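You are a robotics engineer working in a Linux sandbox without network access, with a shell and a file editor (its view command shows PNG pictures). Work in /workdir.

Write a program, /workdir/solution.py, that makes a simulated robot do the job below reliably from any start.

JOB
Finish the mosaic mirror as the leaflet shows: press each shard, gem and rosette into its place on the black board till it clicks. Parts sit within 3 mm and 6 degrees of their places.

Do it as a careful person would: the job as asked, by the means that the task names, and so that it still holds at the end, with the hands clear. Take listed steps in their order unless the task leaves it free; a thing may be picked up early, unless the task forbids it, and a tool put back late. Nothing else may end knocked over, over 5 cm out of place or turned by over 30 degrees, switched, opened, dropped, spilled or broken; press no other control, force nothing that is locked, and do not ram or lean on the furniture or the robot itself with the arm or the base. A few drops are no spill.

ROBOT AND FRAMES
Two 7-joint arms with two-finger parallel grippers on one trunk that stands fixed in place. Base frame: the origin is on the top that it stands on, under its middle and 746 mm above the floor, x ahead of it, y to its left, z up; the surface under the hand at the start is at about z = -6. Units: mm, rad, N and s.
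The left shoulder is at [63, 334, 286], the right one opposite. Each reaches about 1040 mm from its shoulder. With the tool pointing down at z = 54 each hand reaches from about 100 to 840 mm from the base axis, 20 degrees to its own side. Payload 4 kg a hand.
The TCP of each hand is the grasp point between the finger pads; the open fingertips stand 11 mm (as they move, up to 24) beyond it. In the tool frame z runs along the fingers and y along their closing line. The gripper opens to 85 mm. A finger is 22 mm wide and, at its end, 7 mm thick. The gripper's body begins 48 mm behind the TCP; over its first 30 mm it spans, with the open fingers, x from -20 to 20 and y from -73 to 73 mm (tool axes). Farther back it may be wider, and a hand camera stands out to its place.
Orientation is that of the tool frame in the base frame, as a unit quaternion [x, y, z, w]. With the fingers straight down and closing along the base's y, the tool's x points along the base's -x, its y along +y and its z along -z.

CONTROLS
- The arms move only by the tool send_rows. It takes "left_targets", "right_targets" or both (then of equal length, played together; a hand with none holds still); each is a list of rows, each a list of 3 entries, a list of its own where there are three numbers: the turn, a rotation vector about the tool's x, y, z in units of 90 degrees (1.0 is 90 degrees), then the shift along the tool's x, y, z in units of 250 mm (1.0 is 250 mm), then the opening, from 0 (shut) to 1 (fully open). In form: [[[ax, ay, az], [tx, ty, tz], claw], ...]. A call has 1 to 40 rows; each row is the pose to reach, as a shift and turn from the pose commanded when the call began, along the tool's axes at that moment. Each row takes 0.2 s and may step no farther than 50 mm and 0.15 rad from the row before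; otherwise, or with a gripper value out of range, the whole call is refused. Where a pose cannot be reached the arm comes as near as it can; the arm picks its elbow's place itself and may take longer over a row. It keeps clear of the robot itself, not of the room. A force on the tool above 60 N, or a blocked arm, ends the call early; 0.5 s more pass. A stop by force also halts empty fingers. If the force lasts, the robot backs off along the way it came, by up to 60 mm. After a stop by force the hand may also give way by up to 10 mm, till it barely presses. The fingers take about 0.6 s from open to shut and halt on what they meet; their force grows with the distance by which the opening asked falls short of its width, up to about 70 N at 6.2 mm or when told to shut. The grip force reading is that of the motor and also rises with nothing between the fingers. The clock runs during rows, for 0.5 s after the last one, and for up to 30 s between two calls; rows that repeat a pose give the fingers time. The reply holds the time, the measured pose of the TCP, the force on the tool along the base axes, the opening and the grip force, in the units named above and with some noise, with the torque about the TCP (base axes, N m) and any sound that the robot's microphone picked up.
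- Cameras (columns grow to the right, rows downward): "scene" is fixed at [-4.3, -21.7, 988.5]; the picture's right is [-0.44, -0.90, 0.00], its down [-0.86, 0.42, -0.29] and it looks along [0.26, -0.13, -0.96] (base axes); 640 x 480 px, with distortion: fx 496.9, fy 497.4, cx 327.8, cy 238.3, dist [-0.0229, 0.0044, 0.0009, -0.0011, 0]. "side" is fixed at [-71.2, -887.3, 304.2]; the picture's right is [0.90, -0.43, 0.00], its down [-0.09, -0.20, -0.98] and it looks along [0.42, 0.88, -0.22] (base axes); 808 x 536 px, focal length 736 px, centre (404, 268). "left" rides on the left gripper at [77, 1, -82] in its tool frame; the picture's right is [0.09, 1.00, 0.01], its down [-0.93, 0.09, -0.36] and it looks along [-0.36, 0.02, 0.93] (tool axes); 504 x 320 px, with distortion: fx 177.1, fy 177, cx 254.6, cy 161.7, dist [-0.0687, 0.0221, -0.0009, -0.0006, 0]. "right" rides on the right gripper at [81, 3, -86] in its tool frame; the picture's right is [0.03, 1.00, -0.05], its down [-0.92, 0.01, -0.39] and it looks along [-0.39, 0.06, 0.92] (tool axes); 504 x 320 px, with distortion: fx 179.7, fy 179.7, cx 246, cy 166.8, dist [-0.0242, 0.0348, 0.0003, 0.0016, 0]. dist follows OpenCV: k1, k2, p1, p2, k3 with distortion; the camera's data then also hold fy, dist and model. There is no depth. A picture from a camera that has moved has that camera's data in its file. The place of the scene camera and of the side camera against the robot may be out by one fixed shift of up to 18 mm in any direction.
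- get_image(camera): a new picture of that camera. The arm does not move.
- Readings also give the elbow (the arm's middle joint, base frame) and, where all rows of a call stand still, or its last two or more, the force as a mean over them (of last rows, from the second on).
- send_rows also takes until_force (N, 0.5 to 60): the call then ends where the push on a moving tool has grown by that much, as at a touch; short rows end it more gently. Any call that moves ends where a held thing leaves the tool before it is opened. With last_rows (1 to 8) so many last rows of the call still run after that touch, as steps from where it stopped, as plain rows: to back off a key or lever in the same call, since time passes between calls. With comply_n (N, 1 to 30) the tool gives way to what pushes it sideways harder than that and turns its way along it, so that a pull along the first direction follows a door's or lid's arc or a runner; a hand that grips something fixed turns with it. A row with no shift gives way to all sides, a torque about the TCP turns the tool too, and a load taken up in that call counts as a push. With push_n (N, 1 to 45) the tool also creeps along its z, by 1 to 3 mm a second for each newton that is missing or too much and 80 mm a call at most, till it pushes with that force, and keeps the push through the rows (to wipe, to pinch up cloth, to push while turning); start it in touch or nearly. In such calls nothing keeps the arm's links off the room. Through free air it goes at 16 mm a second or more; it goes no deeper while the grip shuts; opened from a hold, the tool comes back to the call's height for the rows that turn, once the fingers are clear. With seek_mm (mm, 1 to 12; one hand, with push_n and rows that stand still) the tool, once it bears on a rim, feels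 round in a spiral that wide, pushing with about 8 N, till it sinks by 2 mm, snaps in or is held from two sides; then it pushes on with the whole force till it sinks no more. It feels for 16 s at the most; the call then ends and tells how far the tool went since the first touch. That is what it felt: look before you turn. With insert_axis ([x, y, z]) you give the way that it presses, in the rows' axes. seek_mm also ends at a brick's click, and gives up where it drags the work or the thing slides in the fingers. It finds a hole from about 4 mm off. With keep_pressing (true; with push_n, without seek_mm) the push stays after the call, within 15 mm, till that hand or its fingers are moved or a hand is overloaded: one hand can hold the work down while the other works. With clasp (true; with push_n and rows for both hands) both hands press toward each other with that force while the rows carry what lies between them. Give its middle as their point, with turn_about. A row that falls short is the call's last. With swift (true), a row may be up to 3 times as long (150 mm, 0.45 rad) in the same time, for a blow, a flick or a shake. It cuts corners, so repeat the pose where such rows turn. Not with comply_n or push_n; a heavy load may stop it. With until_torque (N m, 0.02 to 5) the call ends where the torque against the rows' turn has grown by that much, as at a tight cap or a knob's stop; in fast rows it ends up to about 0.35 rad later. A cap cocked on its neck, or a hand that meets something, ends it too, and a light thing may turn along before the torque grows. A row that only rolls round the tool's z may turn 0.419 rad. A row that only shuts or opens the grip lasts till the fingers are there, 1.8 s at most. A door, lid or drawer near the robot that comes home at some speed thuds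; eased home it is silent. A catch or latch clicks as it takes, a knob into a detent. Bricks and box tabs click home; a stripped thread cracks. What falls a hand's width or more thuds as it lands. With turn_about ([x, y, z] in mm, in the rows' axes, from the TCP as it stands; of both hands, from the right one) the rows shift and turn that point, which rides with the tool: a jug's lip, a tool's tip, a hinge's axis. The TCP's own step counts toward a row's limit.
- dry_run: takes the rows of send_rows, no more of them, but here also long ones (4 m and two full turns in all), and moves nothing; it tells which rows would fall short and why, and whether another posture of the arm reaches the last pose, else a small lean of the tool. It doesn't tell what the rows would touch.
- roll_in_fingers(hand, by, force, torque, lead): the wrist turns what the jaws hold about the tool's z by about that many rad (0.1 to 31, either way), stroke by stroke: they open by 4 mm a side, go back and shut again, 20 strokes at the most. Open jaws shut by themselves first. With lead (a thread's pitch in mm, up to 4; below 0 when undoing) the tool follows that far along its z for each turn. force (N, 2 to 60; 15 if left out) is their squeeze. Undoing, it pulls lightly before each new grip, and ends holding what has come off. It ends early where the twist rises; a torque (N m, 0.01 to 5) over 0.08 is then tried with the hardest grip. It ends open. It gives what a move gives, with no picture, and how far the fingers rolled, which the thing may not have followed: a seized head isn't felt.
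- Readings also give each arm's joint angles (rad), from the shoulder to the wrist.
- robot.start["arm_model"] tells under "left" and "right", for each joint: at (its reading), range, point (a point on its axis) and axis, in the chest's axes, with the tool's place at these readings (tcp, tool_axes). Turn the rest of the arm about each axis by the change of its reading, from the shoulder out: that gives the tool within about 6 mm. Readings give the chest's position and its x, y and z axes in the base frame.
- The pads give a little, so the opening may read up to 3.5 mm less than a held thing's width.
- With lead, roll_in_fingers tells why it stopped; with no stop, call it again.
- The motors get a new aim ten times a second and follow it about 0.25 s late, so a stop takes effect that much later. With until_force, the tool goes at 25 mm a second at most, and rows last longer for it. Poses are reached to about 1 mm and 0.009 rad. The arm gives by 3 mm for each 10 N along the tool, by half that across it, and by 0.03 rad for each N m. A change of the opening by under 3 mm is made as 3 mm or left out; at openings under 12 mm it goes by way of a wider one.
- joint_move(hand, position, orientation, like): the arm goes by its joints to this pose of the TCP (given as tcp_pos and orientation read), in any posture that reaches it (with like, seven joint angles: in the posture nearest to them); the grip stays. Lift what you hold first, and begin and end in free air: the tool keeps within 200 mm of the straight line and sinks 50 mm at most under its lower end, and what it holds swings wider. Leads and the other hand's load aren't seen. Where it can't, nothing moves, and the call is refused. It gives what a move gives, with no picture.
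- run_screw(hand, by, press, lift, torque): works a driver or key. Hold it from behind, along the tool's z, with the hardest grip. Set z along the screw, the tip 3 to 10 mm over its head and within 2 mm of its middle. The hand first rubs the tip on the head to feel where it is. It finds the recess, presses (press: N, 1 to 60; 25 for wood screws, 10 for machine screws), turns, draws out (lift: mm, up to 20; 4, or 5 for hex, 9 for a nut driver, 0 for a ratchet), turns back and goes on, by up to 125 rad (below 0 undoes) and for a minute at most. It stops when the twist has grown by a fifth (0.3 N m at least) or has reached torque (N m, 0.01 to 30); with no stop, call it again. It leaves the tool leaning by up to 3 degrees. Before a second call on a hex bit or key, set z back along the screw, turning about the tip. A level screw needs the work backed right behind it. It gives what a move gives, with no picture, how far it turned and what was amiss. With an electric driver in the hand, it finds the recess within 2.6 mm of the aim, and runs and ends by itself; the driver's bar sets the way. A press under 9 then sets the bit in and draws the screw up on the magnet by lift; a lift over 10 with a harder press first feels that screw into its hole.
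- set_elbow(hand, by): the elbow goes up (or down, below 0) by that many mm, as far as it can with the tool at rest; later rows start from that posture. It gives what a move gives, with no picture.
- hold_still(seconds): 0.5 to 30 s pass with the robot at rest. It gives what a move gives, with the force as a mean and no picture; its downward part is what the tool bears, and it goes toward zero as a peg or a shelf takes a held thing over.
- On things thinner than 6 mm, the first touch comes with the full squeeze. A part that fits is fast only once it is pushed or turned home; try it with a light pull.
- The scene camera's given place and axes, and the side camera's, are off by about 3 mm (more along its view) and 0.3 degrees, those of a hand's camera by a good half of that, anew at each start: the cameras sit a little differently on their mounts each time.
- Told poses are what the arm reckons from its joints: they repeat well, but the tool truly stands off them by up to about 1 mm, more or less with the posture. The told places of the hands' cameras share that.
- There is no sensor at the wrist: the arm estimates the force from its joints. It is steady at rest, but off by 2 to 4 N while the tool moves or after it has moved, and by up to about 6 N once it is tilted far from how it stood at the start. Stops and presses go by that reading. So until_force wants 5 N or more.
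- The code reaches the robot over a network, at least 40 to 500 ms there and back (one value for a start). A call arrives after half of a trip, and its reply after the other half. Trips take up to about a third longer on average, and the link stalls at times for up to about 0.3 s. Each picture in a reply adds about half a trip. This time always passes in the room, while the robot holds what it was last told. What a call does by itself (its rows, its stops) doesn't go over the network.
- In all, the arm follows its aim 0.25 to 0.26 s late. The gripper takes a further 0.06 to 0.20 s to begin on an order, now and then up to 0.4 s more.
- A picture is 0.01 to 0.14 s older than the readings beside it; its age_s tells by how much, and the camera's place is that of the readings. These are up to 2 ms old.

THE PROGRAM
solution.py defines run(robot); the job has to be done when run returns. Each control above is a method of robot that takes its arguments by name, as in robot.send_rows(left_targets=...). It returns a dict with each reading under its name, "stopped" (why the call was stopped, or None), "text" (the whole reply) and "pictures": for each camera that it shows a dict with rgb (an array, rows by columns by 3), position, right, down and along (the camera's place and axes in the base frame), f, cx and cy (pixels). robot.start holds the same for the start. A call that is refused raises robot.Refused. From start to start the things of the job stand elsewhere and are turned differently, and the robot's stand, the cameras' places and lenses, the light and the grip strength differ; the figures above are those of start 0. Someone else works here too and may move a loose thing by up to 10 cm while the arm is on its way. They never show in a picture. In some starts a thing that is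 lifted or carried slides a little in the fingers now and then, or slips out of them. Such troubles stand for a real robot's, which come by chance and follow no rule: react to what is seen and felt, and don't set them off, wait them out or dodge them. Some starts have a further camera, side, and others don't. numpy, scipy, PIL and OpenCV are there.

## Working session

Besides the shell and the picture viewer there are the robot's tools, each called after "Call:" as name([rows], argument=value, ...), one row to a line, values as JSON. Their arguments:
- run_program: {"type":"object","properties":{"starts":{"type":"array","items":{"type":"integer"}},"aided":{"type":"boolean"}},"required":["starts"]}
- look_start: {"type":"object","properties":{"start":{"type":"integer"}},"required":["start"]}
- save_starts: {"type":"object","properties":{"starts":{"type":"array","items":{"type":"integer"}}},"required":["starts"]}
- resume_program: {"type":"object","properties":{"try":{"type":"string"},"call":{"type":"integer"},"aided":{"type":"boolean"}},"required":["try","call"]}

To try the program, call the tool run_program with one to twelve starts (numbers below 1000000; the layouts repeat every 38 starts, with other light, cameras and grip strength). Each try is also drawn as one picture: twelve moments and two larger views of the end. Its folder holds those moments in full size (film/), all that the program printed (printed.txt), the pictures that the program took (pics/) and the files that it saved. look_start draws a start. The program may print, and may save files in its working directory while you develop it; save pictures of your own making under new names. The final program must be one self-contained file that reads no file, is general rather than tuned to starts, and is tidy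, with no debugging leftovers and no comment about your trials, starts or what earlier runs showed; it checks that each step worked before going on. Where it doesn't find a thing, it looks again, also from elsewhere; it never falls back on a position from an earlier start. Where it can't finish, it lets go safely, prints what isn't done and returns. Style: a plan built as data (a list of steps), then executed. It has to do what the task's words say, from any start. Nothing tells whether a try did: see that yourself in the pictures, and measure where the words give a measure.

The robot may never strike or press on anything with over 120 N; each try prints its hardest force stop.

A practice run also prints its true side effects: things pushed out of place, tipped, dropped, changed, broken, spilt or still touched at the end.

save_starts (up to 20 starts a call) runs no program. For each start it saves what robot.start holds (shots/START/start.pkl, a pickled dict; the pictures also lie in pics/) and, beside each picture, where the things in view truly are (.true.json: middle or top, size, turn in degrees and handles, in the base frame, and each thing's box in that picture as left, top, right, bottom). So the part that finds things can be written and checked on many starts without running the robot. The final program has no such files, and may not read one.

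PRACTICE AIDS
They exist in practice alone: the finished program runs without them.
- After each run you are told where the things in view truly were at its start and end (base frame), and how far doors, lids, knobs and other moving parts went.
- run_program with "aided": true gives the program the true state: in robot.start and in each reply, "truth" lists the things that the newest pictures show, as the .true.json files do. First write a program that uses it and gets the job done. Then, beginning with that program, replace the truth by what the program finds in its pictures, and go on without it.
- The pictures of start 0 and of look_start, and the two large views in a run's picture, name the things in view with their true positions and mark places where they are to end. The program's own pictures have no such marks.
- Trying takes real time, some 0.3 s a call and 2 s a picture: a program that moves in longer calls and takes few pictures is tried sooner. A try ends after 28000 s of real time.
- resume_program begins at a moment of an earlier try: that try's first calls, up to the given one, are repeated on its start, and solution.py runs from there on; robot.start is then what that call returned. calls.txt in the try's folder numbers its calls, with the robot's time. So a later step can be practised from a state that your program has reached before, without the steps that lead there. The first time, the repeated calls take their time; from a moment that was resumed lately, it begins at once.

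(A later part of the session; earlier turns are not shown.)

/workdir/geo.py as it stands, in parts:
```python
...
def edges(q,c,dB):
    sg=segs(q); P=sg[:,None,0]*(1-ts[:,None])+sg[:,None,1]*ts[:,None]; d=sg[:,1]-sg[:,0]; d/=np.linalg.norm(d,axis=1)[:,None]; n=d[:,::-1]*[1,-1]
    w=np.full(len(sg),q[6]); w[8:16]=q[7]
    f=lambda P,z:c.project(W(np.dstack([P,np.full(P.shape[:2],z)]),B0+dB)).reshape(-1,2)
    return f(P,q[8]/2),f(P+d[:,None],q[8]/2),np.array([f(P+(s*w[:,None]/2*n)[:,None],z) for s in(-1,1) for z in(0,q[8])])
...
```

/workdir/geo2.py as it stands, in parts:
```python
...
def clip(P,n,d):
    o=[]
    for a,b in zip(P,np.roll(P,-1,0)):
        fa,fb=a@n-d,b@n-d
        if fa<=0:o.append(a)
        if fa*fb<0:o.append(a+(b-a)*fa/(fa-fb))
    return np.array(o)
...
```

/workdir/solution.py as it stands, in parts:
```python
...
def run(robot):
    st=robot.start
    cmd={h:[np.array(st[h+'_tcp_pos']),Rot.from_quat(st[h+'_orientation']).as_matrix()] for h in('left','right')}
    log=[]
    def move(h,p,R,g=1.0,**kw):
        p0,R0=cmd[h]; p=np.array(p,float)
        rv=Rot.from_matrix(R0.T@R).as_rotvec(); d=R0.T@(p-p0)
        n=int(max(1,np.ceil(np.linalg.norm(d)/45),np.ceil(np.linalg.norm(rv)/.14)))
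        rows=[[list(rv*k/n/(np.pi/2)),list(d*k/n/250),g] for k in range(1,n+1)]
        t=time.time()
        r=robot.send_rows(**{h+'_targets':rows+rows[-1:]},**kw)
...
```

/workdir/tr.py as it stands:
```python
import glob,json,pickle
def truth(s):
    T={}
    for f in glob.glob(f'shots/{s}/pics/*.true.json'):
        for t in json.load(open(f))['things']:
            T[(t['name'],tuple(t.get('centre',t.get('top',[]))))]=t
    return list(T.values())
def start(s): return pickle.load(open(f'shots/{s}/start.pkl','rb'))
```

View /workdir/v/o.png

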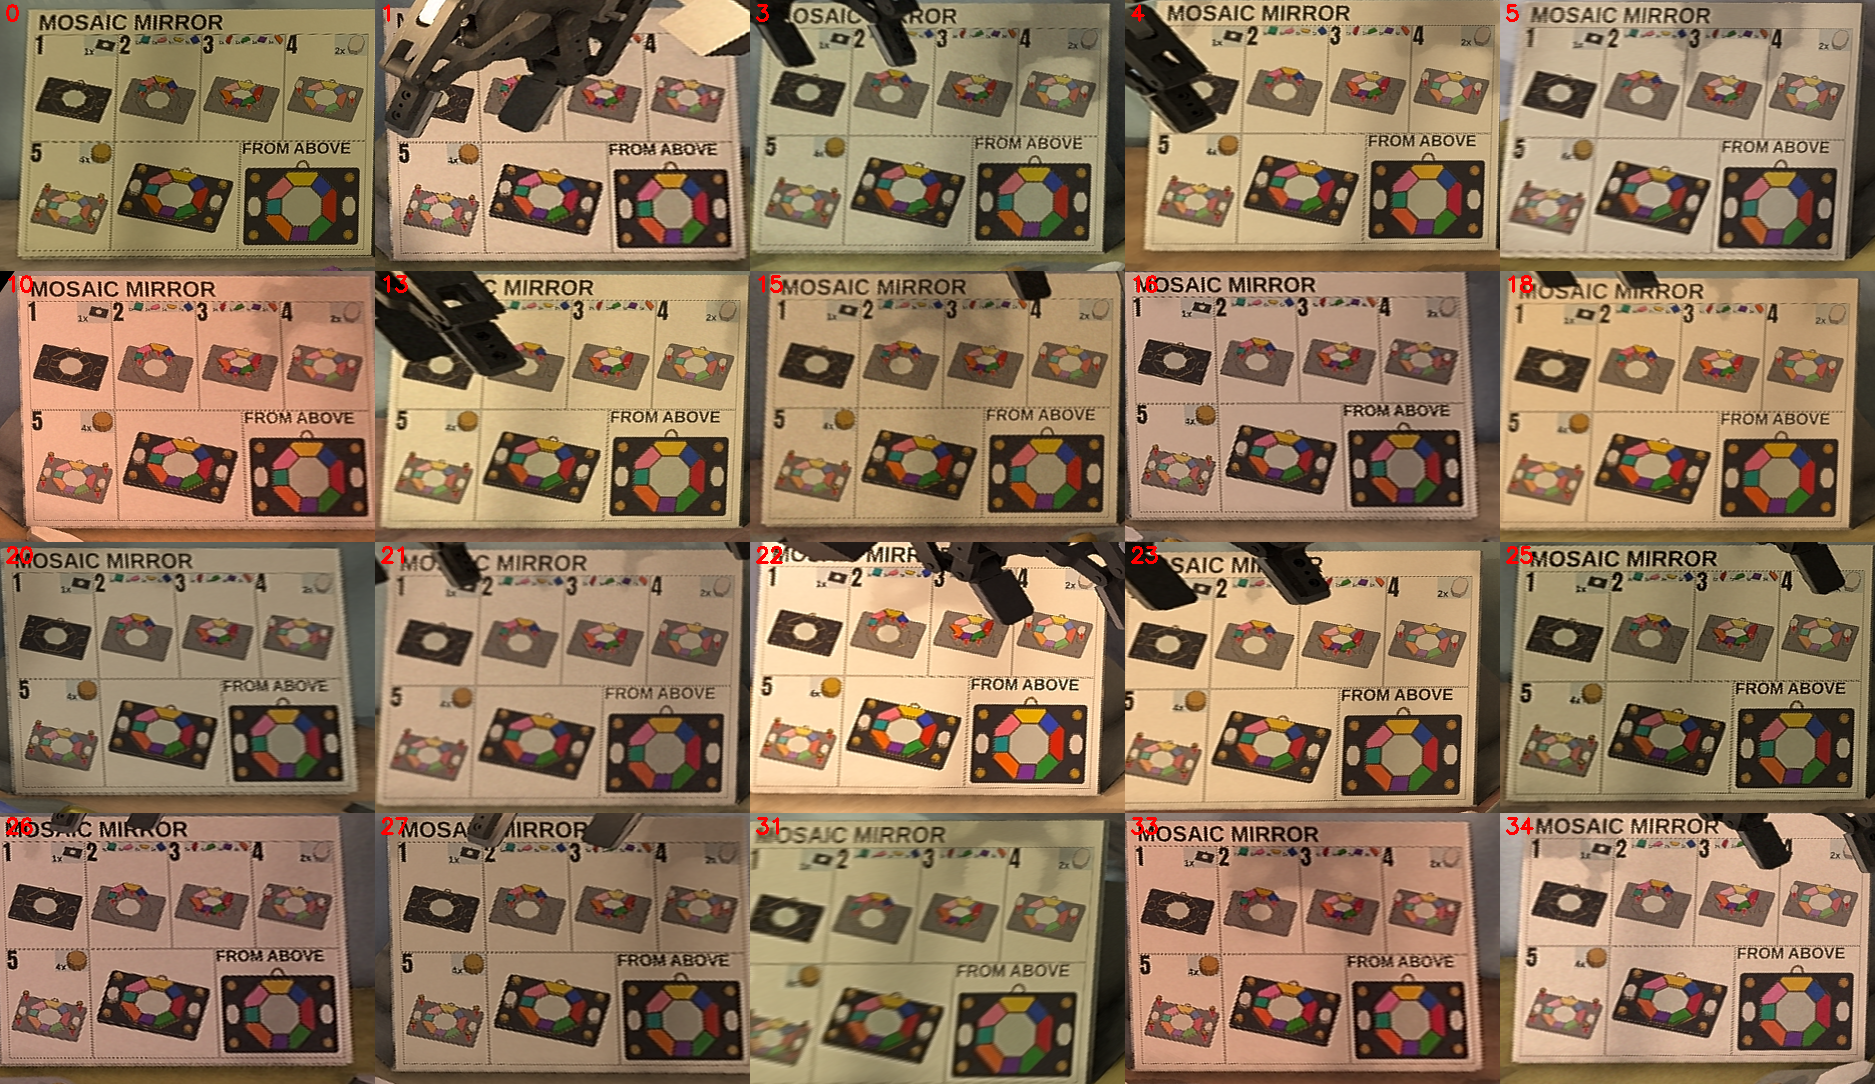

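```bash
cd /workdir && cat > src/a_kit.py <<'E'
"""Finishes the mosaic mirror: finds the board and the parts, then presses each part home in the leaflet's order.

Lengths are in mm and angles in rad. A pose is a 4 x 4 matrix. A solid is a convex body, given by its planes:
rows [nx, ny, nz, d] with n . x + d <= 0 inside.
"""
import itertools
from dataclasses import dataclass, field

import cv2
import numpy as np
from scipy.optimize import linear_sum_assignment
from scipy.spatial.transform import Rotation

# ---------------------------------------------------------------- the kit, at its nominal size

# The board's frame lies on its face, in the middle of the mirror, with y toward the hanger.
SHARDS = {
    "yellow": [(-21.8, 55.9), (21.6, 55.9), (43.3, 86.7), (38.1, 91.9), (-38.1, 91.9), (-46.6, 83.3)],
    "blue": [(24.7, 54.4), (54.1, 24.9), (78.7, 51.2), (45.7, 84.2)],
    "red": [(55.9, 21.9), (55.9, -21.7), (84.6, -45.3), (91.9, -38.1), (91.9, 38.1), (81.1, 48.9)],
    "green": [(54.3, -24.8), (24.0, -55.1), (19.9, -91.9), (38.1, -91.9), (82.2, -47.7)],
    "purple": [(20.5, -55.9), (-21.1, -55.9), (-28.4, -91.9), (16.5, -91.9)],
    "orange": [(-24.3, -54.8), (-55.0, -24.1), (-91.9, -23.8), (-91.9, -38.1), (-38.1, -91.9), (-31.8, -91.9)],
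    "teal": [(-55.9, -20.7), (-55.9, 20.5), (-91.9, 15.7), (-91.9, -20.4)],
    "pink": [(-55.1, 24.0), (-24.8, 54.2), (-49.0, 80.9), (-91.9, 38.1), (-91.9, 19.1)],
}
GEM = [(-11.6, -17), (11.6, -17), (25.2, -8.7), (25.2, 8.7), (11.6, 17), (-11.6, 17), (-25.2, 8.7), (-25.2, -8.7)]
ROSETTE_PROFILE = [(12.7, 0.0), (12.7, 10.0), (11.0, 12.8), (6.5, 14.5)]
PIN_RADIUS, PIN_LENGTH = 4.0, 8.4
PART_HEIGHT, BEVEL = 16.0, 3.0
BOARD_SIZE = (306.0, 208.0, 14.3)
TRAY_SIZE = (292.0, 233.3, 12.4)
MIRROR_APOTHEM, MIRROR_HEIGHT = 55.2, 4.9
RING_APOTHEM, RIM_HEIGHT, RIM_GAP = 93.6, 3.5, 1.7
GEM_X, HOLE_X, HOLE_Y, HOLE_RADIUS = 126.0, 126.0, 77.0, 4.4
HUES = {"red": 357, "orange": 22, "yellow": 46, "green": 120, "teal": 178, "blue": 222, "purple": 275,
        "pink": 335, "rosette": 42}


# ---------------------------------------------------------------- geometry

def pose_of(rotation, position):
    pose = np.eye(4)
    pose[:3, :3], pose[:3, 3] = rotation, position
    return pose


def shift(x=0.0, y=0.0, z=0.0):
    return pose_of(np.eye(3), (x, y, z))


def turn(x=0.0, y=0.0, z=0.0):
    """The pose that turns by this rotation vector."""
    return pose_of(cv2.Rodrigues(np.array([x, y, z], float))[0], 0.0)


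def twist(motion):
    """The pose for a shift and a rotation vector."""
    return shift(*motion[:3]) @ turn(*motion[3:])


def untwist(pose):
    return np.concatenate([pose[:3, 3], Rotation.from_matrix(pose[:3, :3]).as_rotvec()])


def inverse(pose):
    return pose_of(pose[:3, :3].T, -pose[:3, :3].T @ pose[:3, 3])


def moved(pose, points):
    return np.asarray(points, float) @ pose[:3, :3].T + pose[:3, 3]


def yaw_of(pose):
    return np.arctan2(pose[1, 0], pose[0, 0])


def tilt_of(pose):
    return np.arccos(np.clip(pose[2, 2], -1, 1))


def wrapped(angle):
    return (angle + np.pi) % (2 * np.pi) - np.pi


def length(vectors):
    return np.sqrt(np.sum(np.square(vectors), axis=-1))


def unit(vectors):
    return vectors / np.maximum(length(vectors), 1e-9)[..., None]


def heading(angles):
    return np.stack([np.cos(angles), np.sin(angles)], -1)


def at_height(points, z):
    points = np.asarray(points, float)
    return np.concatenate([points, np.full(points.shape[:-1] + (1,), z)], -1)


def polygon(apothem, corners):
    return heading((np.arange(corners) + 0.5) * 2 * np.pi / corners) * apothem / np.cos(np.pi / corners)


def rectangle(size_x, size_y):
    return np.array([(-1, -1), (1, -1), (1, 1), (-1, 1)]) * (size_x / 2, size_y / 2)


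def side_normals(outline):
    """The outward normals of a counter-clockwise outline."""
    return unit(np.roll(outline, -1, 0) - outline)[:, ::-1] * (1, -1)


def grown(outline, by):
    after = side_normals(outline)
    before = np.roll(after, 1, 0)
    return outline + by * (before + after) / (1 + np.sum(before * after, 1))[:, None]


def sides(outline):
    return list(zip(outline, np.roll(outline, -1, 0)))


def along_lines(lines, spacing, margin=0.0):
    """Points spread along line segments, and the segments' directions there."""
    points, directions = [], []
    for a, b in lines:
        span = length(b - a)
        count = max(1, int(round((span - 2 * margin) / spacing)))
        steps = margin + (np.arange(count) + 0.5) / count * (span - 2 * margin)
        points.append(a + steps[:, None] * (b - a) / span)
        directions.append(np.tile((b - a) / span, (count, 1)))
    return np.concatenate(points), np.concatenate(directions)


def prism(outline, low, high):
    normals = side_normals(outline)
    walls = np.column_stack([normals, np.zeros(len(normals)), -np.sum(normals * outline, 1)])
    return np.vstack([walls, (0, 0, -1, low), (0, 0, 1, -high)])


def box(low, high):
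    return np.vstack([np.column_stack([-np.eye(3), low]), np.column_stack([np.eye(3), np.negative(high)])])


def placed(solid, pose):
    return solid @ inverse(pose)


def gap_to(solid, points):
    """About how far points are from a solid; negative inside."""
    return np.max(points @ solid[:, :3].T + solid[:, 3], axis=-1)


def hidden_by(solids, eye, points, margin):
    """Which points have one of the solids, grown by the margin, between them and the eye."""
    hidden = np.zeros(points.shape[:-1], bool)
    for solid in solids:
        start = solid[:, :3] @ eye + solid[:, 3] - margin
        rate = (points - eye) @ solid[:, :3].T
        rate[rate == 0] = 1e-9
        crossing = -start / rate
        hidden |= np.where(rate < 0, crossing, 0).max(-1) < np.where(rate > 0, crossing, 1).min(-1)
    return hidden


class Shape:
    """A kind of part. Its frame lies on its underside; the fingers close along y."""

    def __init__(self, kind, scale):
        self.kind, self.scale = kind, scale
        if kind == "rosette":
            rings = [(polygon(radius, 20), z) for radius, z in ROSETTE_PROFILE]
            seats = [shift(x, y) for y in (HOLE_Y, -HOLE_Y) for x in (-HOLE_X, HOLE_X)]
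            folds = 12
        else:
            if kind == "gem":
                outline, folds = np.array(GEM), 2
                seats = [shift(x) @ turn(z=np.pi / 2) for x in (-GEM_X, GEM_X)]
            else:
                cell, folds = np.array(SHARDS[kind]), 1
                inner = cell[1] - cell[0]
                angle = round(np.arctan2(inner[1], inner[0]) / (np.pi / 4)) * np.pi / 4
                seats = [shift(*cell[:2].mean(0)) @ turn(z=angle) @ shift(y=18.0)]
                outline = moved(inverse(seats[0]), at_height(cell, 0))[:, :2]
            rings = [(outline, 0.0), (outline, PART_HEIGHT - BEVEL), (grown(outline, -BEVEL), PART_HEIGHT)]
        self.seats = [pose_of(seat[:3, :3], seat[:3, 3] * scale) for seat in seats]
        self.symmetries = [turn(z=2 * np.pi * k / folds) for k in range(folds)]
        self.rings = np.array([at_height(ring, z) for ring, z in rings]) * scale
        self.vertices = self.rings.reshape(-1, 3)
        self.outline = self.rings[0, :, :2]
        self.width = np.ptp(self.outline[:, 1])
        self.wall, self.height = self.rings[1, 0, 2], self.rings[-1, 0, 2]
        self.middle = np.array([0, 0, self.height / 2])
        self.radius = length(self.outline).max()
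        self.solid = prism(self.outline, 0, self.height)
        self.pin = PIN_LENGTH * scale if kind == "rosette" else 0.0

    def creases(self, eye):
        """The edges between two faces that both look at the eye, which is given in the part's frame."""
        if self.pin:
            return []
        foot, shoulder, top = self.rings
        outward = at_height(side_normals(self.outline), 0)
        wall = np.sum(outward * unit(eye - shoulder), 1) > 0.2
        bevel = np.sum(unit(outward + (0, 0, 1)) * unit(eye - shoulder), 1) > 0.5
        upward = unit(eye - self.middle)[2]
        lines = []
        for i in range(len(foot)):
            j = (i + 1) % len(foot)
            options = [(wall[i] and wall[j], foot[j], shoulder[j]), (wall[i] and bevel[i], shoulder[i], shoulder[j]),
                       (bevel[i] and upward > 0.2, top[i], top[j]), (wall[i] and upward < -0.2, foot[i], foot[j])]
            lines += [(a, b) for seen, a, b in options if seen]
        return lines


# ---------------------------------------------------------------- the hand's shape

FULL_OPENING = 85.0


def tip_depth(opening):
    """How far the fingertips stand beyond the TCP: they swing on links."""
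    return np.sqrt(57.15 ** 2 - (opening / 2 - 5.1) ** 2) - 32.6


def gripper_boxes(opening):
    """The fingers, their links and the palm, as (low, high) corners in the tool's frame."""
    half, tip = opening / 2, tip_depth(opening)
    one_side = [((-11, half, tip - 38), (11, half + 7.5, tip)),
                ((-8, half + 7, tip - 40), (8, half + 14, tip - 12)),
                ((-14, half, tip - 52), (14, half + 24, tip - 38)),
                ((-20, 0, -110), (20, max(half + 31, 64), tip - 50))]
    other_side = [((x0, -y1, z0), (x1, -y0, z1)) for (x0, y0, z0), (x1, y1, z1) in one_side]
    return one_side + other_side + [((-38, -43, -150), (38, 43, -70))]
E
cat > src/b_view.py <<'E'


# ---------------------------------------------------------------- pictures

class View:
    """A picture with its camera. The mount, shared by all views of a camera, corrects the camera's told pose."""

    def __init__(self, picture, mount, blockers=()):
        self.rgb = np.asarray(picture["rgb"], np.float32)
        u, _, v = np.linalg.svd(np.array([picture["right"], picture["down"], picture["along"]], float).T)
        self.told = pose_of(u @ v, picture["position"])
        self.mount, self.blockers = mount, list(blockers)
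        self.focal = np.array([picture["f"], picture.get("fy", picture["f"])], float)
        self.centre = np.array([picture["cx"], picture["cy"]], float) - 0.5
        self.dist = np.array(picture.get("dist", np.zeros(5)), float)
        self.size = np.array(self.rgb.shape[1::-1])
        self.widest = 1.2 * length(self.size / 2 / self.focal)

    @property
    def pose(self):
        return self.told @ twist(self.mount)

    @property
    def eye(self):
        return self.pose[:3, 3]

    def project(self, points):
        local = moved(inverse(self.pose), points)
        flat = local[..., :2] / np.maximum(local[..., 2:], 1.0)
        x, y = flat[..., 0], flat[..., 1]
        r2 = np.minimum(x * x + y * y, self.widest ** 2)
        k1, k2, p1, p2, k3 = self.dist
        gain = 1 + r2 * (k1 + r2 * (k2 + r2 * k3)) + np.clip(2 * (p1 * y + p2 * x), -0.1, 0.1)
        return np.stack([x * gain + p2 * r2, y * gain + p1 * r2], -1) * self.focal + self.centre

    def on_level(self, pixels, z):
        """Where the pixels' rays meet the height z."""
        flat = (np.asarray(pixels, float).reshape(-1, 1, 2) - self.centre) / self.focal
        rays = at_height(cv2.undistortPoints(flat, np.eye(3), self.dist)[:, 0], 1) @ self.pose[:3, :3].T
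        return self.eye + rays * (z - self.eye[2]) / np.minimum(rays[:, 2:], -1e-3)

    def gradients(self, points):
        """How the points' pixels move with them: [point, world axis, picture axis]."""
        return (self.project(points[:, None] + 0.1 * np.eye(3)) - self.project(points)[:, None]) / 0.1

    def pixels_per_mm(self, point):
        return self.focal[0] / max(moved(inverse(self.pose), point)[2], 0.5 * length(point - self.eye))

    def sees(self, points, solids=(), margin=1.0, border=3):
        pixels = self.project(points)
        inside = np.all((pixels > border) & (pixels < self.size - 1 - border), -1)
        inside[inside] = ~hidden_by(self.blockers + list(solids), self.eye, points[inside], margin)
        return inside

    def colours(self, pixels):
        """The colours at a two-dimensional array of pixels."""
        return cv2.remap(self.rgb, pixels.astype(np.float32), None, cv2.INTER_LINEAR, borderMode=cv2.BORDER_REPLICATE)

    def profiles(self, points, directions, offsets):
        """The colours across lines, and the gradients that turn a shift in mm into pixels across them."""
        gradients = self.gradients(points)
        tangents = unit(np.einsum("nw,nwp->np", directions, gradients))
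        normals = tangents[:, ::-1] * (1, -1)
        pixels = self.project(points)[:, None] + offsets[:, None] * normals[:, None]
        colours = np.mean([self.colours(pixels + k * tangents[:, None]) for k in (-1, 0, 1)], 0)
        return colours, np.einsum("np,nwp->nw", normals, gradients)


@dataclass
class Marks:
    """Sightings of points of a model: each says that gradient . (the point in the world) = value, in pixels."""
    points: np.ndarray = field(default_factory=lambda: np.zeros((0, 3)))
    gradients: np.ndarray = field(default_factory=lambda: np.zeros((0, 3)))
    values: np.ndarray = field(default_factory=lambda: np.zeros(0))
    weights: np.ndarray = field(default_factory=lambda: np.zeros(0))

    @staticmethod
    def joined(many):
        return Marks(*[np.concatenate([getattr(m, name) for m in [Marks(), *many]]) for name in vars(Marks())])

    def misses(self, pose):
        return np.sum(self.gradients * moved(pose, self.points), 1) - self.values

    def slopes(self, pose, frame):
        """How the misses grow as the model moves by a twist in this frame."""
        gradients = self.gradients @ frame[:3, :3]
        return np.hstack([gradients, np.cross(moved(inverse(frame) @ pose, self.points), gradients)])


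def chroma(rgb):
    """Colours without their brightness, as points of a plane in which the angle is the hue."""
    share = (rgb + 4) / np.sum(rgb + 4, -1, keepdims=True)
    return share @ np.array([[1, 0], [-0.5, 0.866], [-0.5, -0.866]], np.float32)


def contrast(step, mean):
    """How strong a change of colour is against the colour around it. Shadows count for less than hues."""
    mean = mean + 8
    bright = np.sum(step * unit(mean), -1)
    hue = np.maximum(np.sum(step * step, -1) - bright ** 2, 0)
    return np.sqrt(0.1 * bright ** 2 + hue) / length(mean)


def peak_offsets(strength, offsets, reach):
    """For each row, the place and the height of the best peak near the middle."""
    inner = strength[:, 1:-1]
    is_peak = (inner >= strength[:, :-2]) & (inner > strength[:, 2:])
    rating = is_peak * inner * np.exp(-0.5 * (offsets[1:-1] / reach) ** 2)
    rows, best = np.arange(len(inner)), rating.argmax(1)
    before, peak, after = (strength[rows, best + k] for k in range(3))
    fine = np.clip(0.5 * (after - before) / np.maximum(2 * peak - before - after, 1e-6), -1, 1)
    return offsets[best + 1] + fine * (offsets[1] - offsets[0]), peak * is_peak[rows, best]


class Plan2D:
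    """A level grid over the table, onto which pictures are laid. Rows run along x, columns along y."""

    def __init__(self, low, high, cell):
        self.low, self.cell = np.array(low, float), cell
        self.points = np.stack(np.meshgrid(*[np.arange(a, b, cell) for a, b in zip(low, high)], indexing="ij"), -1)

    def picture(self, view, z):
        """The view's colours at this height, and where it has any."""
        points = at_height(self.points, z)
        return view.colours(view.project(points)), view.sees(points, margin=4.0)

    def sums(self, values, offsets):
        """For each cell, the mean of the values at these offsets from it."""
        steps = np.round(offsets / self.cell).astype(int)
        pad = np.abs(steps).max()
        padded, (rows, columns) = np.pad(values, pad), values.shape
        total = np.zeros_like(values)
        for i, j in steps + pad:
            total += padded[i:i + rows, j:j + columns]
        return total / len(steps)
E
cat > src/c_board.py <<'E'


# ---------------------------------------------------------------- the board

def rim_lines():
    """The middle lines of the gold rims: those that look the same after half a turn, and the dividers."""
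    gem = grown(np.array(GEM), RIM_GAP)[:, ::-1]
    even = sides(polygon(RING_APOTHEM, 8)) + sides(gem + (GEM_X, 0)) + sides(gem - (GEM_X, 0))
    return even, [sides(grown(np.array(cell), RIM_GAP))[1] for cell in SHARDS.values()]


class Board:
    """The board's pose and size, as fitted to its rims and holes."""
    HOLES = at_height(rectangle(2 * HOLE_X, 2 * HOLE_Y), 0)
    RIMS, DIVIDERS = (along_lines(lines, 5.0, margin) for lines, margin in zip(rim_lines(), (3.0, 7.0)))

    def __init__(self, pose, scale):
        self.pose, self.scale = pose, scale

    @property
    def sized(self):
        return self.pose @ np.diag([self.scale] * 3 + [1])

    @property
    def table(self):
        return self.pose[2, 3] - BOARD_SIZE[2] * self.scale

    def solids(self):
        s = self.scale
        layers = [prism(rectangle(*BOARD_SIZE[:2]) * s, -50, 0), prism(polygon(MIRROR_APOTHEM * s, 8), -50, MIRROR_HEIGHT * s),
                  prism(polygon((RING_APOTHEM + 1) * s, 8), -50, RIM_HEIGHT * s)]
        return [placed(layer, self.pose) for layer in layers]

    @classmethod
    def search(cls, view):
        """The board that best explains the thin bright lines on a dark ground in this view."""
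        grid, z = Plan2D((60, -520), (640, 520), 2.0), 12.0
        colours, seen = grid.picture(view, z)
        light = np.log(colours[..., :2].mean(-1) + 10)
        ground = cv2.morphologyEx(light, cv2.MORPH_OPEN, np.ones((5, 5), np.uint8))
        dark = np.clip((np.median(ground[seen]) - ground) / 0.3, 0, 1)
        lines = cv2.GaussianBlur((np.minimum(light - ground, 0.4) * dark * seen).astype(np.float32), (0, 0), 1.2)
        lines -= cv2.GaussianBlur(lines, (0, 0), 4)
        points = np.vstack([cls.RIMS[0], cls.DIVIDERS[0]])[::2]
        options = []
        for scale, yaw in itertools.product(np.arange(0.86, 1.08, 0.03), np.radians(np.arange(0, 360, 4))):
            sums = grid.sums(lines, scale * points @ turn(z=yaw)[:2, :2].T)
            options.append((sums.max(), *grid.points.reshape(-1, 2)[sums.argmax()], yaw, scale))
        _, x, y, yaw, scale = max(options)
        return cls(shift(x, y, z - 2) @ turn(z=yaw), scale)

    def rim_marks(self, view, rims, reach, solids=()):
        points, directions = at_height(rims[0], RIM_HEIGHT * 0.6), at_height(rims[1], 0)
        seen = view.sees(moved(self.sized, points), solids, margin=3.0, border=6)
        if not seen.any():
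            return Marks()
        points, world = points[seen], moved(self.sized, points[seen])
        offsets = np.arange(-2 * reach - 7, 2 * reach + 7.1, 0.5)
        colours, gradients = view.profiles(world, directions[seen] @ self.pose[:3, :3].T, offsets)
        warm = 0.3 * colours[..., 0] + 0.7 * colours[..., 1]
        gold = (warm - colours[..., 2]) / (warm + colours[..., 2] + 12)
        gold = np.tanh(cv2.morphologyEx(gold, cv2.MORPH_TOPHAT, np.ones((1, 21), np.uint8)) / 0.25)
        found, strength = peak_offsets(cv2.GaussianBlur(gold, (17, 1), 2.6), offsets, reach)
        weights = np.clip((strength - 0.12) / 0.2, 0, 1)
        return Marks(points, gradients, np.sum(gradients * world, 1) + found, weights)

    def hole_marks(self, view, reach, solids=()):
        spokes = at_height(heading(np.arange(12) * np.pi / 6), 0)
        points = (self.HOLES[:, None] + HOLE_RADIUS * spokes).reshape(-1, 3)
        directions = np.tile(np.cross(spokes, (0, 0, 1)), (4, 1)) @ self.pose[:3, :3].T
        seen = view.sees(moved(self.sized, points), solids, margin=2.0).reshape(4, -1).all(1).repeat(12)
        if not seen.any():
            return Marks()
        points, world = points[seen], moved(self.sized, points[seen])
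        offsets = np.arange(-2 * reach - 2, 2 * reach + 2.1, 0.5)
        colours, gradients = view.profiles(world, directions[seen], offsets)
        light = colours.mean(-1)
        rise = (light[:, 2:] - light[:, :-2]) / (np.median(light[:, -4:], 1)[:, None] + 5)
        found, strength = peak_offsets(rise, offsets[1:-1], reach)
        return Marks(points, gradients, np.sum(gradients * world, 1) + found, np.clip((strength - 0.08) / 0.1, 0, 1))

    def marks(self, view, reach, solids=()):
        return Marks.joined([self.rim_marks(view, self.RIMS, reach, solids), self.hole_marks(view, reach, solids),
                             self.rim_marks(view, self.DIVIDERS, reach, solids)])

    def agreement(self, marks):
        """The share of the marks that were found where this board has them."""
        return np.sum(marks.weights * (np.abs(marks.misses(self.sized)) < 1.2)) / max(len(marks.values), 12)

    def fitted(self, views, reaches, solids=(), leeway=(30, 30, 10, 0.2, 0.05), mounts=()):
        """The board after a fit to the views, within a leeway in x, y, z, yaw and size.

        The mounts, given as (mount, leeway) pairs, are corrected in the same fit.
        """
        board, total = Board(self.pose, self.scale), np.zeros(5)
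        stiffness = 1 / np.concatenate([leeway, *[give for _, give in mounts]]) ** 2
        for reach in reaches:
            sightings = [(view, view.pose, board.marks(view, reach, solids)) for view in views]
            for _ in range(4):
                normal = np.diag(stiffness)
                pull = -stiffness * np.concatenate([total, *[mount for mount, _ in mounts]])
                for view, then, marks in sightings:
                    back = then @ inverse(view.pose)
                    seen = back @ board.sized
                    misses, slopes = marks.misses(seen), np.zeros((len(marks.values), len(pull)))
                    slopes[:, :4] = marks.slopes(seen, back @ board.pose)[:, [0, 1, 2, 5]]
                    slopes[:, 4] = np.sum(marks.gradients * (marks.points @ board.pose[:3, :3].T), 1)
                    for k, (mount, _) in enumerate(mounts):
                        if mount is view.mount:
                            slopes[:, 5 + 6 * k:11 + 6 * k] = -marks.slopes(seen, then)
                    weights = marks.weights / (1 + (misses / (0.4 * reach)) ** 2)
                    normal += slopes.T @ (slopes * weights[:, None])
                    pull -= slopes.T @ (misses * weights)
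                step = np.linalg.solve(normal, pull)
                total += step[:5]
                board = Board(board.pose @ shift(*step[:3]) @ turn(z=step[3]), board.scale + step[4])
                for k, (mount, _) in enumerate(mounts):
                    mount += step[5 + 6 * k:11 + 6 * k]
        return board

    def right_way_round(self, views):
        """This board or its half turn, whichever the dividers agree with."""
        options = [Board(self.pose @ turn(z=angle), self.scale) for angle in (0, np.pi)]
        return max(options, key=lambda b: b.agreement(Marks.joined(b.rim_marks(v, b.DIVIDERS, 1.5) for v in views)))
E
cat > src/d_parts.py <<'E'


# ---------------------------------------------------------------- the parts in pictures

SPOKES = heading(np.arange(32) * np.pi / 16)


@dataclass
class Sighting:
    shape: Shape
    pose: np.ndarray
    score: float = 0.0

    @property
    def middle(self):
        return moved(self.pose, self.shape.middle)


def edge_marks(view, shape, pose, reach, solids=(), creases=True):
    """Where the view shows the edges of a part that is about at this pose."""
    centre = moved(pose, shape.middle)
    if moved(inverse(view.pose), centre)[2] < 30:
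        return Marks()
    zoom = view.pixels_per_mm(centre)
    corners = view.project(moved(pose, shape.vertices)).astype(np.float32)
    spacing = max(2.0, 2.0 / zoom)
    points, directions = along_lines(sides(shape.vertices[cv2.convexHull(corners, returnPoints=False)[:, 0]]), spacing)
    outer = np.ones(len(points), bool)
    lines = shape.creases(moved(inverse(pose), view.eye)) if creases and zoom > 0.8 else []
    if lines:
        more = along_lines(lines, spacing, 1.5)
        points, directions = np.vstack([points, more[0]]), np.vstack([directions, more[1]])
        outer = np.arange(len(points)) < len(outer)
    seen = view.sees(moved(pose, points), solids)
    if not seen.any():
        return Marks()
    points, directions, outer = points[seen], directions[seen] @ pose[:3, :3].T, outer[seen]
    world = moved(pose, points)
    offsets = np.arange(-2 * reach - 2.5, 2 * reach + 2.6, 0.5)
    colours, gradients = view.profiles(world, directions, offsets)
    step, mean = colours[:, :-2] - colours[:, 2:], cv2.blur(colours, (15, 1))[:, 1:-1]
    own = body_colour(view, shape, pose)
    if shape.kind == "gem":
        inward = step.sum(-1) > 0
    else:
        tint = chroma(colours)
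        inward = np.sum((tint[:, :-2] - tint[:, 2:]) * (chroma(own) - tint[:, -2:-1]), -1) > 0
    strength = contrast(step, mean) * np.where(inward | ~outer[:, None], 1.0, 0.4)
    found, strength = peak_offsets(strength, offsets[1:-1], reach)
    broadside = length(np.cross(directions, unit(world - view.eye)))
    weights = np.clip((strength - 0.012) / 0.04, 0, 1) * np.where(outer, 1.0, 0.5) * broadside
    return Marks(points, gradients, np.sum(gradients * world, 1) + found, weights)


def body_colours(view, shape, pose):
    """Colours from all over the part, as far as it is in view."""
    points = moved(pose, np.vstack([shape.middle + k * (shape.vertices - shape.middle) for k in (0.15, 0.4, 0.65)]))
    seen = view.sees(points)
    return view.colours(view.project(points[seen] if seen.any() else points)[None])[0]


def body_colour(view, shape, pose):
    return np.median(body_colours(view, shape, pose), 0)


def fit_part(views, shape, pose, expected, leeway, reaches=(3, 1.5, 1), solids=()):
    """Fits a part's pose to its edges. The leeway says how far, in the part's axes, it may be from the expected pose."""
    stiffness = 1 / np.square(leeway)
    for reach in reaches:
        marks = Marks.joined(edge_marks(view, shape, pose, reach, solids, reach < 2) for view in views)
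        for _ in range(3):
            misses, slopes = marks.misses(pose), marks.slopes(pose, pose)
            weights = marks.weights / (1 + (misses / (0.5 * reach)) ** 2)
            off = inverse(expected) @ pose
            carry = np.kron(np.eye(2), off[:3, :3])
            lean = np.cross((0, 0, 1), off[:3, 2])
            strain = np.array([*off[:3, 3], lean[0], lean[1], yaw_of(off)])
            normal = slopes.T @ (slopes * weights[:, None]) + carry.T @ (carry * stiffness[:, None])
            pose = pose @ twist(np.linalg.solve(normal, -slopes.T @ (misses * weights) - carry.T @ (stiffness * strain)))
    return Sighting(shape, pose, outline_score(views, shape, pose, solids))


def outline_score(views, shape, pose, solids=()):
    """From 0 to about 1: how much of the part's outline the views show at this pose."""
    marks = Marks.joined(edge_marks(view, shape, pose, 1.0, solids, False) for view in views)
    return np.sum(marks.weights * np.exp(-0.5 * (marks.misses(pose) / 0.7) ** 2)) / max(0.85 * len(marks.values), 15)
E
cat > build.sh <<'E'
cd /workdir; cat src/[a-z]_*.py > lib.py
E
sh build.sh; cat > dbg.py <<'E'
from lib import *
import pickle
np.set_printoptions(precision=2,suppress=True,linewidth=170)
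def crop(view,sights,size=240,centre=None,half=None):
    s=sights[0] if sights else None
    if centre is None:
        u=view.project(moved(s.pose,s.shape.vertices)); centre=(u.min(0)+u.max(0))/2; half=np.ptp(u,axis=0).max()*.65+4
    k=size/2/half
    M=np.array([[k,0,size/2-k*centre[0]],[0,k,size/2-k*centre[1]]])
    im=cv2.warpAffine(np.clip(view.rgb,0,255).astype(np.uint8)[:,:,::-1].copy(),M,(size,size),flags=cv2.INTER_CUBIC)
    for s in sights:
        f=lambda X:((view.project(moved(s.pose,X))-centre)*k+size/2)
        h=cv2.convexHull(f(s.shape.vertices).astype(np.float32))
        cv2.polylines(im,[np.round(h*16).astype(np.int32)],True,(255,255,0),1,cv2.LINE_AA,4)
        for a,b in s.shape.creases(moved(inverse(s.pose),view.eye)):
            cv2.polylines(im,[np.round(f(np.array([a,b]))*16).astype(np.int32)],False,(0,0,0),1,cv2.LINE_AA,4)
    return im
def label(im,t,y=12): cv2.putText(im,t,(2,y),0,.42,(0,0,0),3); cv2.putText(im,t,(2,y),0,.42,(255,255,255),1); return im
def sheet(ims,cols,fn='v/o.png'):
    ims=list(ims)
    while len(ims)%cols: ims.append(ims[0]*0)
    cv2.imwrite(fn,np.vstack([np.hstack(ims[i:i+cols]) for i in range(0,len(ims),cols)]))
def tool_of(r,h): return pose_of(Rotation.from_quat(r[h+'_orientation']).as_matrix(),r[h+'_tcp_pos'])
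def kind_of(t):
    w=t['name'].split()
    return w[0] if w[-1]=='shard' else w[-1] if w[-1] in('gem','rosette') else None
def true_pose(t,shape):
    seat=shape.seats[0].copy(); seat[:3,3]=0
    v=moved(seat,shape.vertices); c=(v.min(0)+v.max(0))/2
    if shape.pin: c[2]=(15*shape.scale-shape.pin)/2
    return shift(*t['centre'])@turn(z=np.radians(t['yaw']))@shift(*-c)@seat
def true_board(T):
    b=[t for t in T if 'board' in t['name']][0]; s=b['size'][0]/306
    return Board(shift(*b['centre'])@turn(z=np.radians(b['yaw']))@shift(0,-11.65*s,4.7*s),s)
E
cat > t1.py <<'E'
from dbg import *
from tr import *
import time
for s in range(0,40,3):
    v=View(start(s)['pictures']['scene'],np.zeros(6)); t=time.time()
    b=Board.search(v); t=time.time()-t; b=b.fitted([v],(3,2,1.5),leeway=(30,30,1,.2,.05)).right_way_round([v]); tb=true_board(truth(s))
    print(s,untwist(inverse(tb.pose)@b.pose)[[0,1,2,5]]*[1,1,1,57.3],round(b.scale/tb.scale,3),round(b.agreement(b.marks(v,1.5)),2),round(t,1))
L=pickle.load(open('runs/003_start3/log.pkl','rb'))
M={h:np.zeros(6) for h in('left','right','scene')}
V=[View(r['pictures'][h],M[h]) for r in L for h in r['pictures']]
st=start(3)
for v in V[:-1]:
    h='left' if v.mount is M['left'] else 'right'
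    tool=v.told@inverse(View(st['pictures'][h],M[h]).told)@tool_of(st,h)
    v.blockers=[placed(box(*b),tool) for b in gripper_boxes(85)]
b=Board.search(V[-1]).fitted(V[-1:],(3,2,1.5),leeway=(30,30,1,.2,.05))
b=b.fitted(V[:1],(6,4,2)).right_way_round(V[:1]); t=time.time()
b=b.fitted(V,(6,3,2,1.5,1.5),mounts=[(M[h],[3,3,3,.004,.004,.004] if h!='scene' else [10,10,10,.005,.005,.005]) for h in M])
print(b.pose[:3,3],np.degrees(yaw_of(b.pose)),b.scale,{h:m*[1,1,1,1e3,1e3,1e3] for h,m in M.items()},time.time()-t)
for v in V:
    m=b.marks(v,1.5); c=b.fitted([v],(2,1.5),leeway=(2,2,.01,.02,1e-5)); hm=b.hole_marks(v,1.5)
    print(len(m.values),round(b.agreement(m),2),untwist(inverse(b.pose)@c.pose)[[0,1,5]]*[1,1,57.3],np.mean(hm.misses(b.sized)/length(hm.gradients)).round(2) if len(hm.values) else '')
ims=[]
for t in truth(3):
    k=kind_of(t)
    if not k: continue
    sh=Shape(k,b.scale); P=true_pose(t,sh)
    vs=[v for v in V[:-1] if v.sees(moved(P,sh.vertices)).all() and length(v.eye-P[:3,3])<230]
    if not vs: continue
    a=fit_part(vs,sh,P,P,[10,10,5,.3,.3,.3]); print(k,len(vs),untwist(inverse(P)@a.pose)*[1,1,1,57,57,57],round(a.pose[2,3],2),round(a.score,2))
    for v in vs[:3]:
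        c=fit_part([v],sh,P,P,[10,10,5,.3,.3,.3]); d=untwist(inverse(a.pose)@c.pose)*[1,1,1,57,57,57]
        ims.append(label(crop(v,[c]),' '.join('%.1f'%x for x in d)+' %.2f'%c.score))
sheet(ims[:24],8)
pickle.dump((V,b),open('v3.pkl','wb'))
E
python3 t1.py
```

```text
Traceback (most recent call last):
  File "/workdir/t1.py", line 6, in <module>
    b=Board.search(v); t=time.time()-t; b=b.fitted([v],(3,2,1.5),leeway=(30,30,1,.2,.05)).right_way_round([v]); tb=true_board(truth(s))
                                          ~~~~~~~~~~~~~~~~~~~~~~~~~~~~~~~~~~~~~~~~~~~~~~~~~~~~~~~~~~~~~~~^^^^^
  File "/workdir/lib.py", line 496, in right_way_round
    return max(options, key=lambda b: b.agreement(Marks.joined(b.rim_marks(v, b.DIVIDERS, 1.5) for v in views)))
  File "/workdir/lib.py", line 496, in <lambda>
    return max(options, key=lambda b: b.agreement(Marks.joined(b.rim_marks(v, b.DIVIDERS, 1.5) for v in views)))
                                      ~~~~~~~~~~~^^^^^^^^^^^^^^^^^^^^^^^^^^^^^^^^^^^^^^^^^^^^^^^^^^^^^^^^^^^^^^
  File "/workdir/lib.py", line 460, in agreement
    return np.sum(marks.weights * (np.abs(marks.misses(self.sized)) < 1.2)) / max(len(marks.values), 12)
                                          ~~~~~~~~~~~~^^^^^^^^^^^^
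  File "/workdir/lib.py", line 319, in misses
    return np.sum(self.gradients * moved(pose, self.points), 1) - self.values
                  ~~~~~~~~~~~~~~~^~~~~~~~~~~~~~~~~~~~~~~~~~
ValueError: operands could not be broadcast together with shapes (0,3) (40,3) 
```

View /workdir/v/o.png

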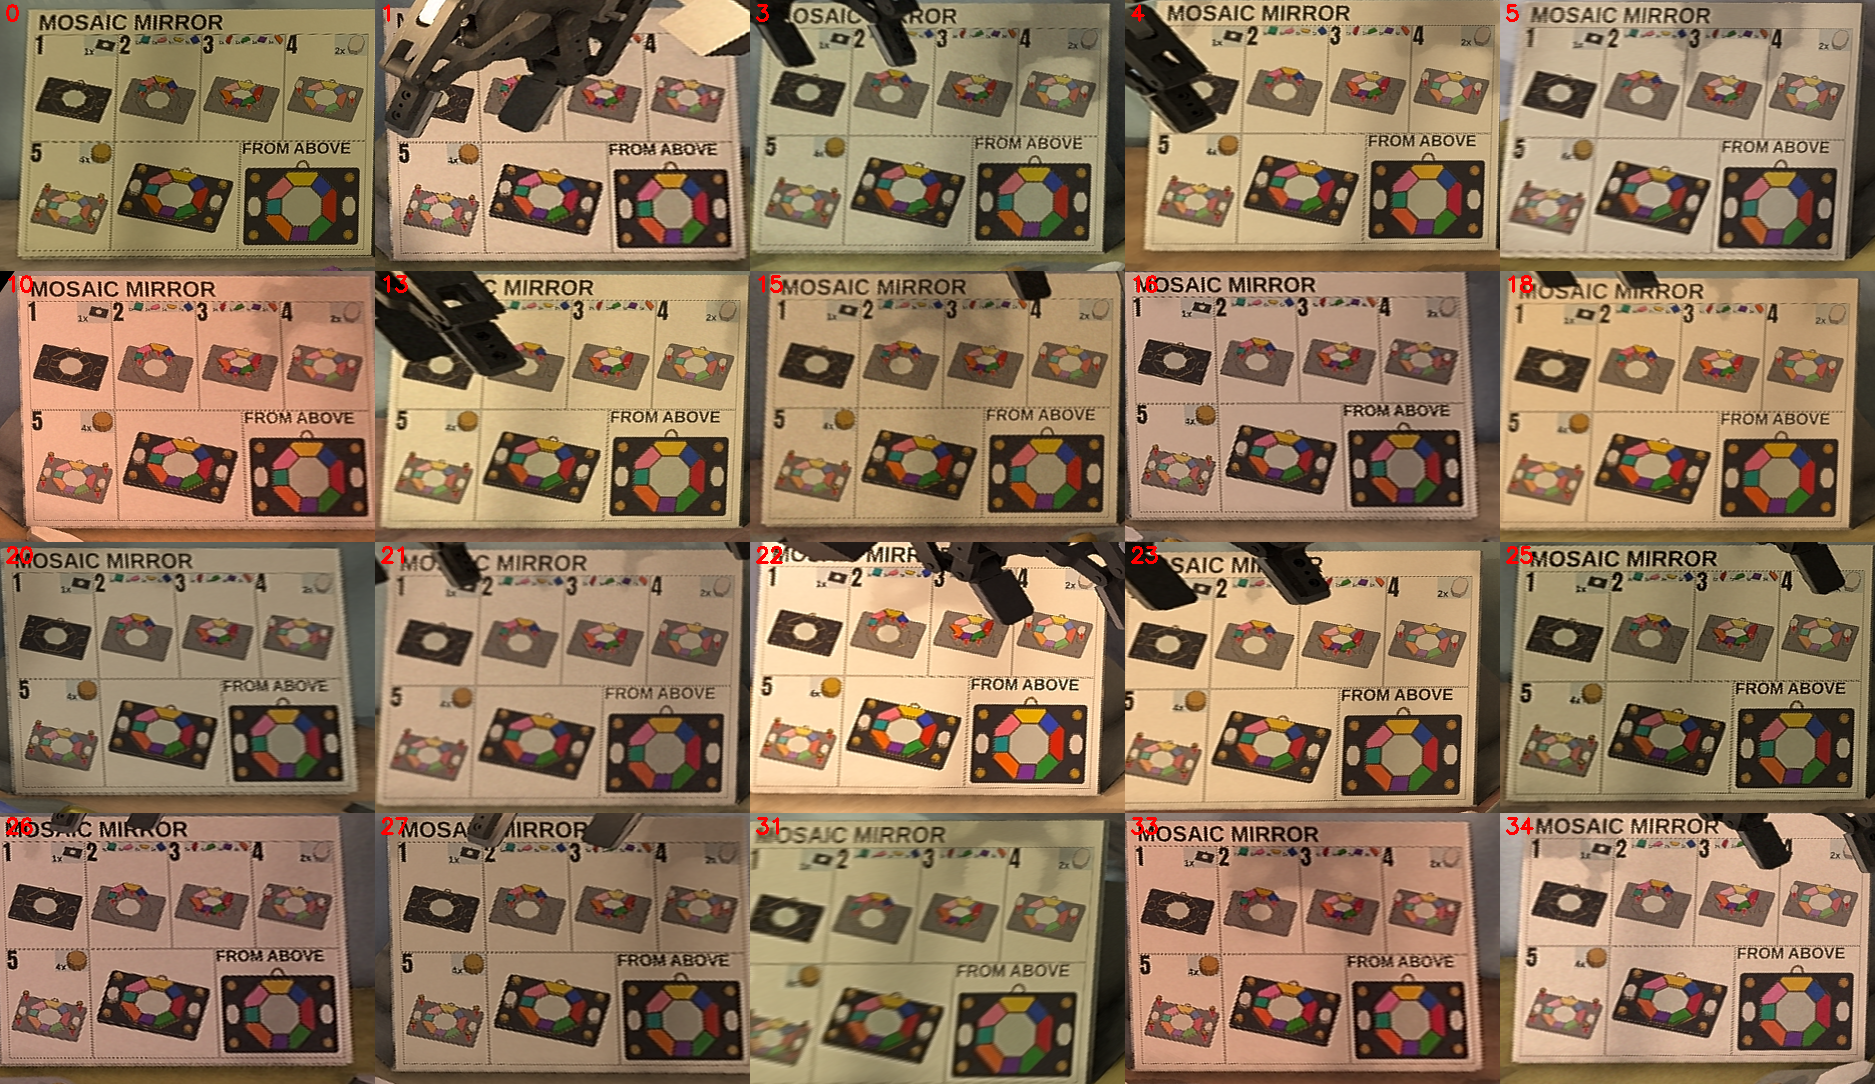

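```bash
cd /workdir && cat > rep.py <<'E'
def rep(fn,*pairs):
    s=open(fn).read()
    for a,b in zip(pairs[::2],pairs[1::2]):
        assert s.count(a)==1,(fn,s.count(a),a)
        s=s.replace(a,b)
    open(fn,'w').write(s)
E
python3 - <<'E'
from rep import *
rep('src/b_view.py',"""        return Marks(*[np.concatenate([getattr(m, name) for m in [Marks(), *many]]) for name in vars(Marks())])""","""        many = [Marks(), *many]
        return Marks(*[np.concatenate([getattr(marks, name) for marks in many]) for name in vars(many[0])])""")
E
sh build.sh; rm v/o.png; python3 t1.py
```

```text
0 [10.6  -0.31  2.72  0.21] 0.998 0.84 2.1
3 [-11.75   2.14  -3.8    0.17] 1.01 0.97 2.1
6 [-7.32 -1.02  3.52  0.62] 1.008 0.97 2.1
9 [14.47 -7.19  5.39  0.46] 1.003 0.9 2.0
12 [15.61 -4.46  4.21 -0.03] 0.996 0.98 2.2
15 [ 8.75 -4.42 -0.74  0.46] 1.011 0.85 2.1
18 [ 3.99 -0.64 -2.3   0.1 ] 1.001 0.66 2.1
21 [ 10.11 -12.97  -0.69  -0.03] 0.998 0.98 2.0
24 [ 4.05 17.87 -0.78  0.33] 1.015 0.94 2.1
27 [-1.01 -7.99  5.68 -0.17] 0.996 0.68 2.2
30 [-15.33  12.11  -3.58  -0.33] 1.003 0.95 2.2
33 [-3.04 -0.16  3.38  0.43] 1.001 0.98 2.3
36 [-13.82  14.74   1.78  -0.51] 1.009 0.79 2.3
39 [ 0.37 -9.59 -2.35  0.15] 1.008 0.93 2.2
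[ 335.21 -130.22   13.58] -93.96183923350915 1.0212624814295732 {'left': array([-0.03, -0.09, -5.9 ,  5.52, -0.78,  3.13]), 'right': array([-0.17, -1.8 , -2.85,  1.64, -0.24,  1.52]), 'scene': array([9.22, 2.38, 4.6 , 0.64, 2.48, 1.79])} 0.2772676944732666
244 0.99 [0.14 0.1  0.01] 0.16
137 0.99 [-0.16 -0.21  0.01] 0.01
173 0.99 [ 0.03 -0.05 -0.02] -0.03
169 0.99 [-0.07  0.25  0.02] 0.01
117 0.98 [-0.04 -0.08 -0.06] -0.17
151 1.0 [-0.15  0.04 -0.01] -0.12
155 0.99 [ 0.04 -0.19 -0.06] -0.03
108 1.0 [-0.03  0.06 -0.04] 
116 0.99 [ 0.08  0.08 -0.05] -0.03
88 0.99 [0.21 0.05 0.08] 0.01
98 0.98 [ 0.45 -0.44  0.13] 0.22
12 0.67 [-1.05 -0.49  0.11] -0.06
33 0.85 [-0.54 -0.11 -0.05] -0.19
123 0.9 [0.49 0.19 0.11] 0.15
113 0.95 [0.05 0.1  0.1 ] -0.09
48 0.94 [-0.03  0.22  0.07] 0.05
97 0.98 [-0.19 -0.07 -0.01] -0.08
12 0.75 [ 0.64 -0.53  0.11] -0.11
37 0.76 [-0.4   0.3   0.17] -0.14
244 0.96 [-0.   -0.    0.01] 0.31
blue 1 [ 0.61  0.28  2.52 -0.27 -2.03  0.3 ] 15.35 0.98
yellow 2 [-0.71 -0.01  1.78 -0.08  0.26  0.23] 13.61 0.79
pink 3 [-0.54  0.24  1.25 -0.45  0.34  0.32] 13.08 0.9
purple 2 [ 0.11  0.25  1.62  0.16 -0.52  0.23] 13.45 0.87
red 2 [-0.78  0.38  1.91 -0.68  0.26  0.3 ] 13.74 1.03
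gem 2 [-1.07 -0.03  1.77  0.84 -0.42  0.39] 13.6 0.93
gem 2 [0.09 1.08 1.8  0.62 0.26 0.38] 13.63 0.89
rosette 3 [ 1.01  0.16  0.9   2.66 -0.7  -0.25] 12.53 0.86
rosette 3 [ 0.32 -0.49  0.85 -0.02 -1.    1.36] 12.48 0.84
rosette 4 [ 0.82 -0.74  0.6  -1.84 -1.02  0.86] 12.23 0.86
rosette 1 [-0.92  1.02  3.85 -2.65 -9.08 -0.91] 15.48 0.87
```

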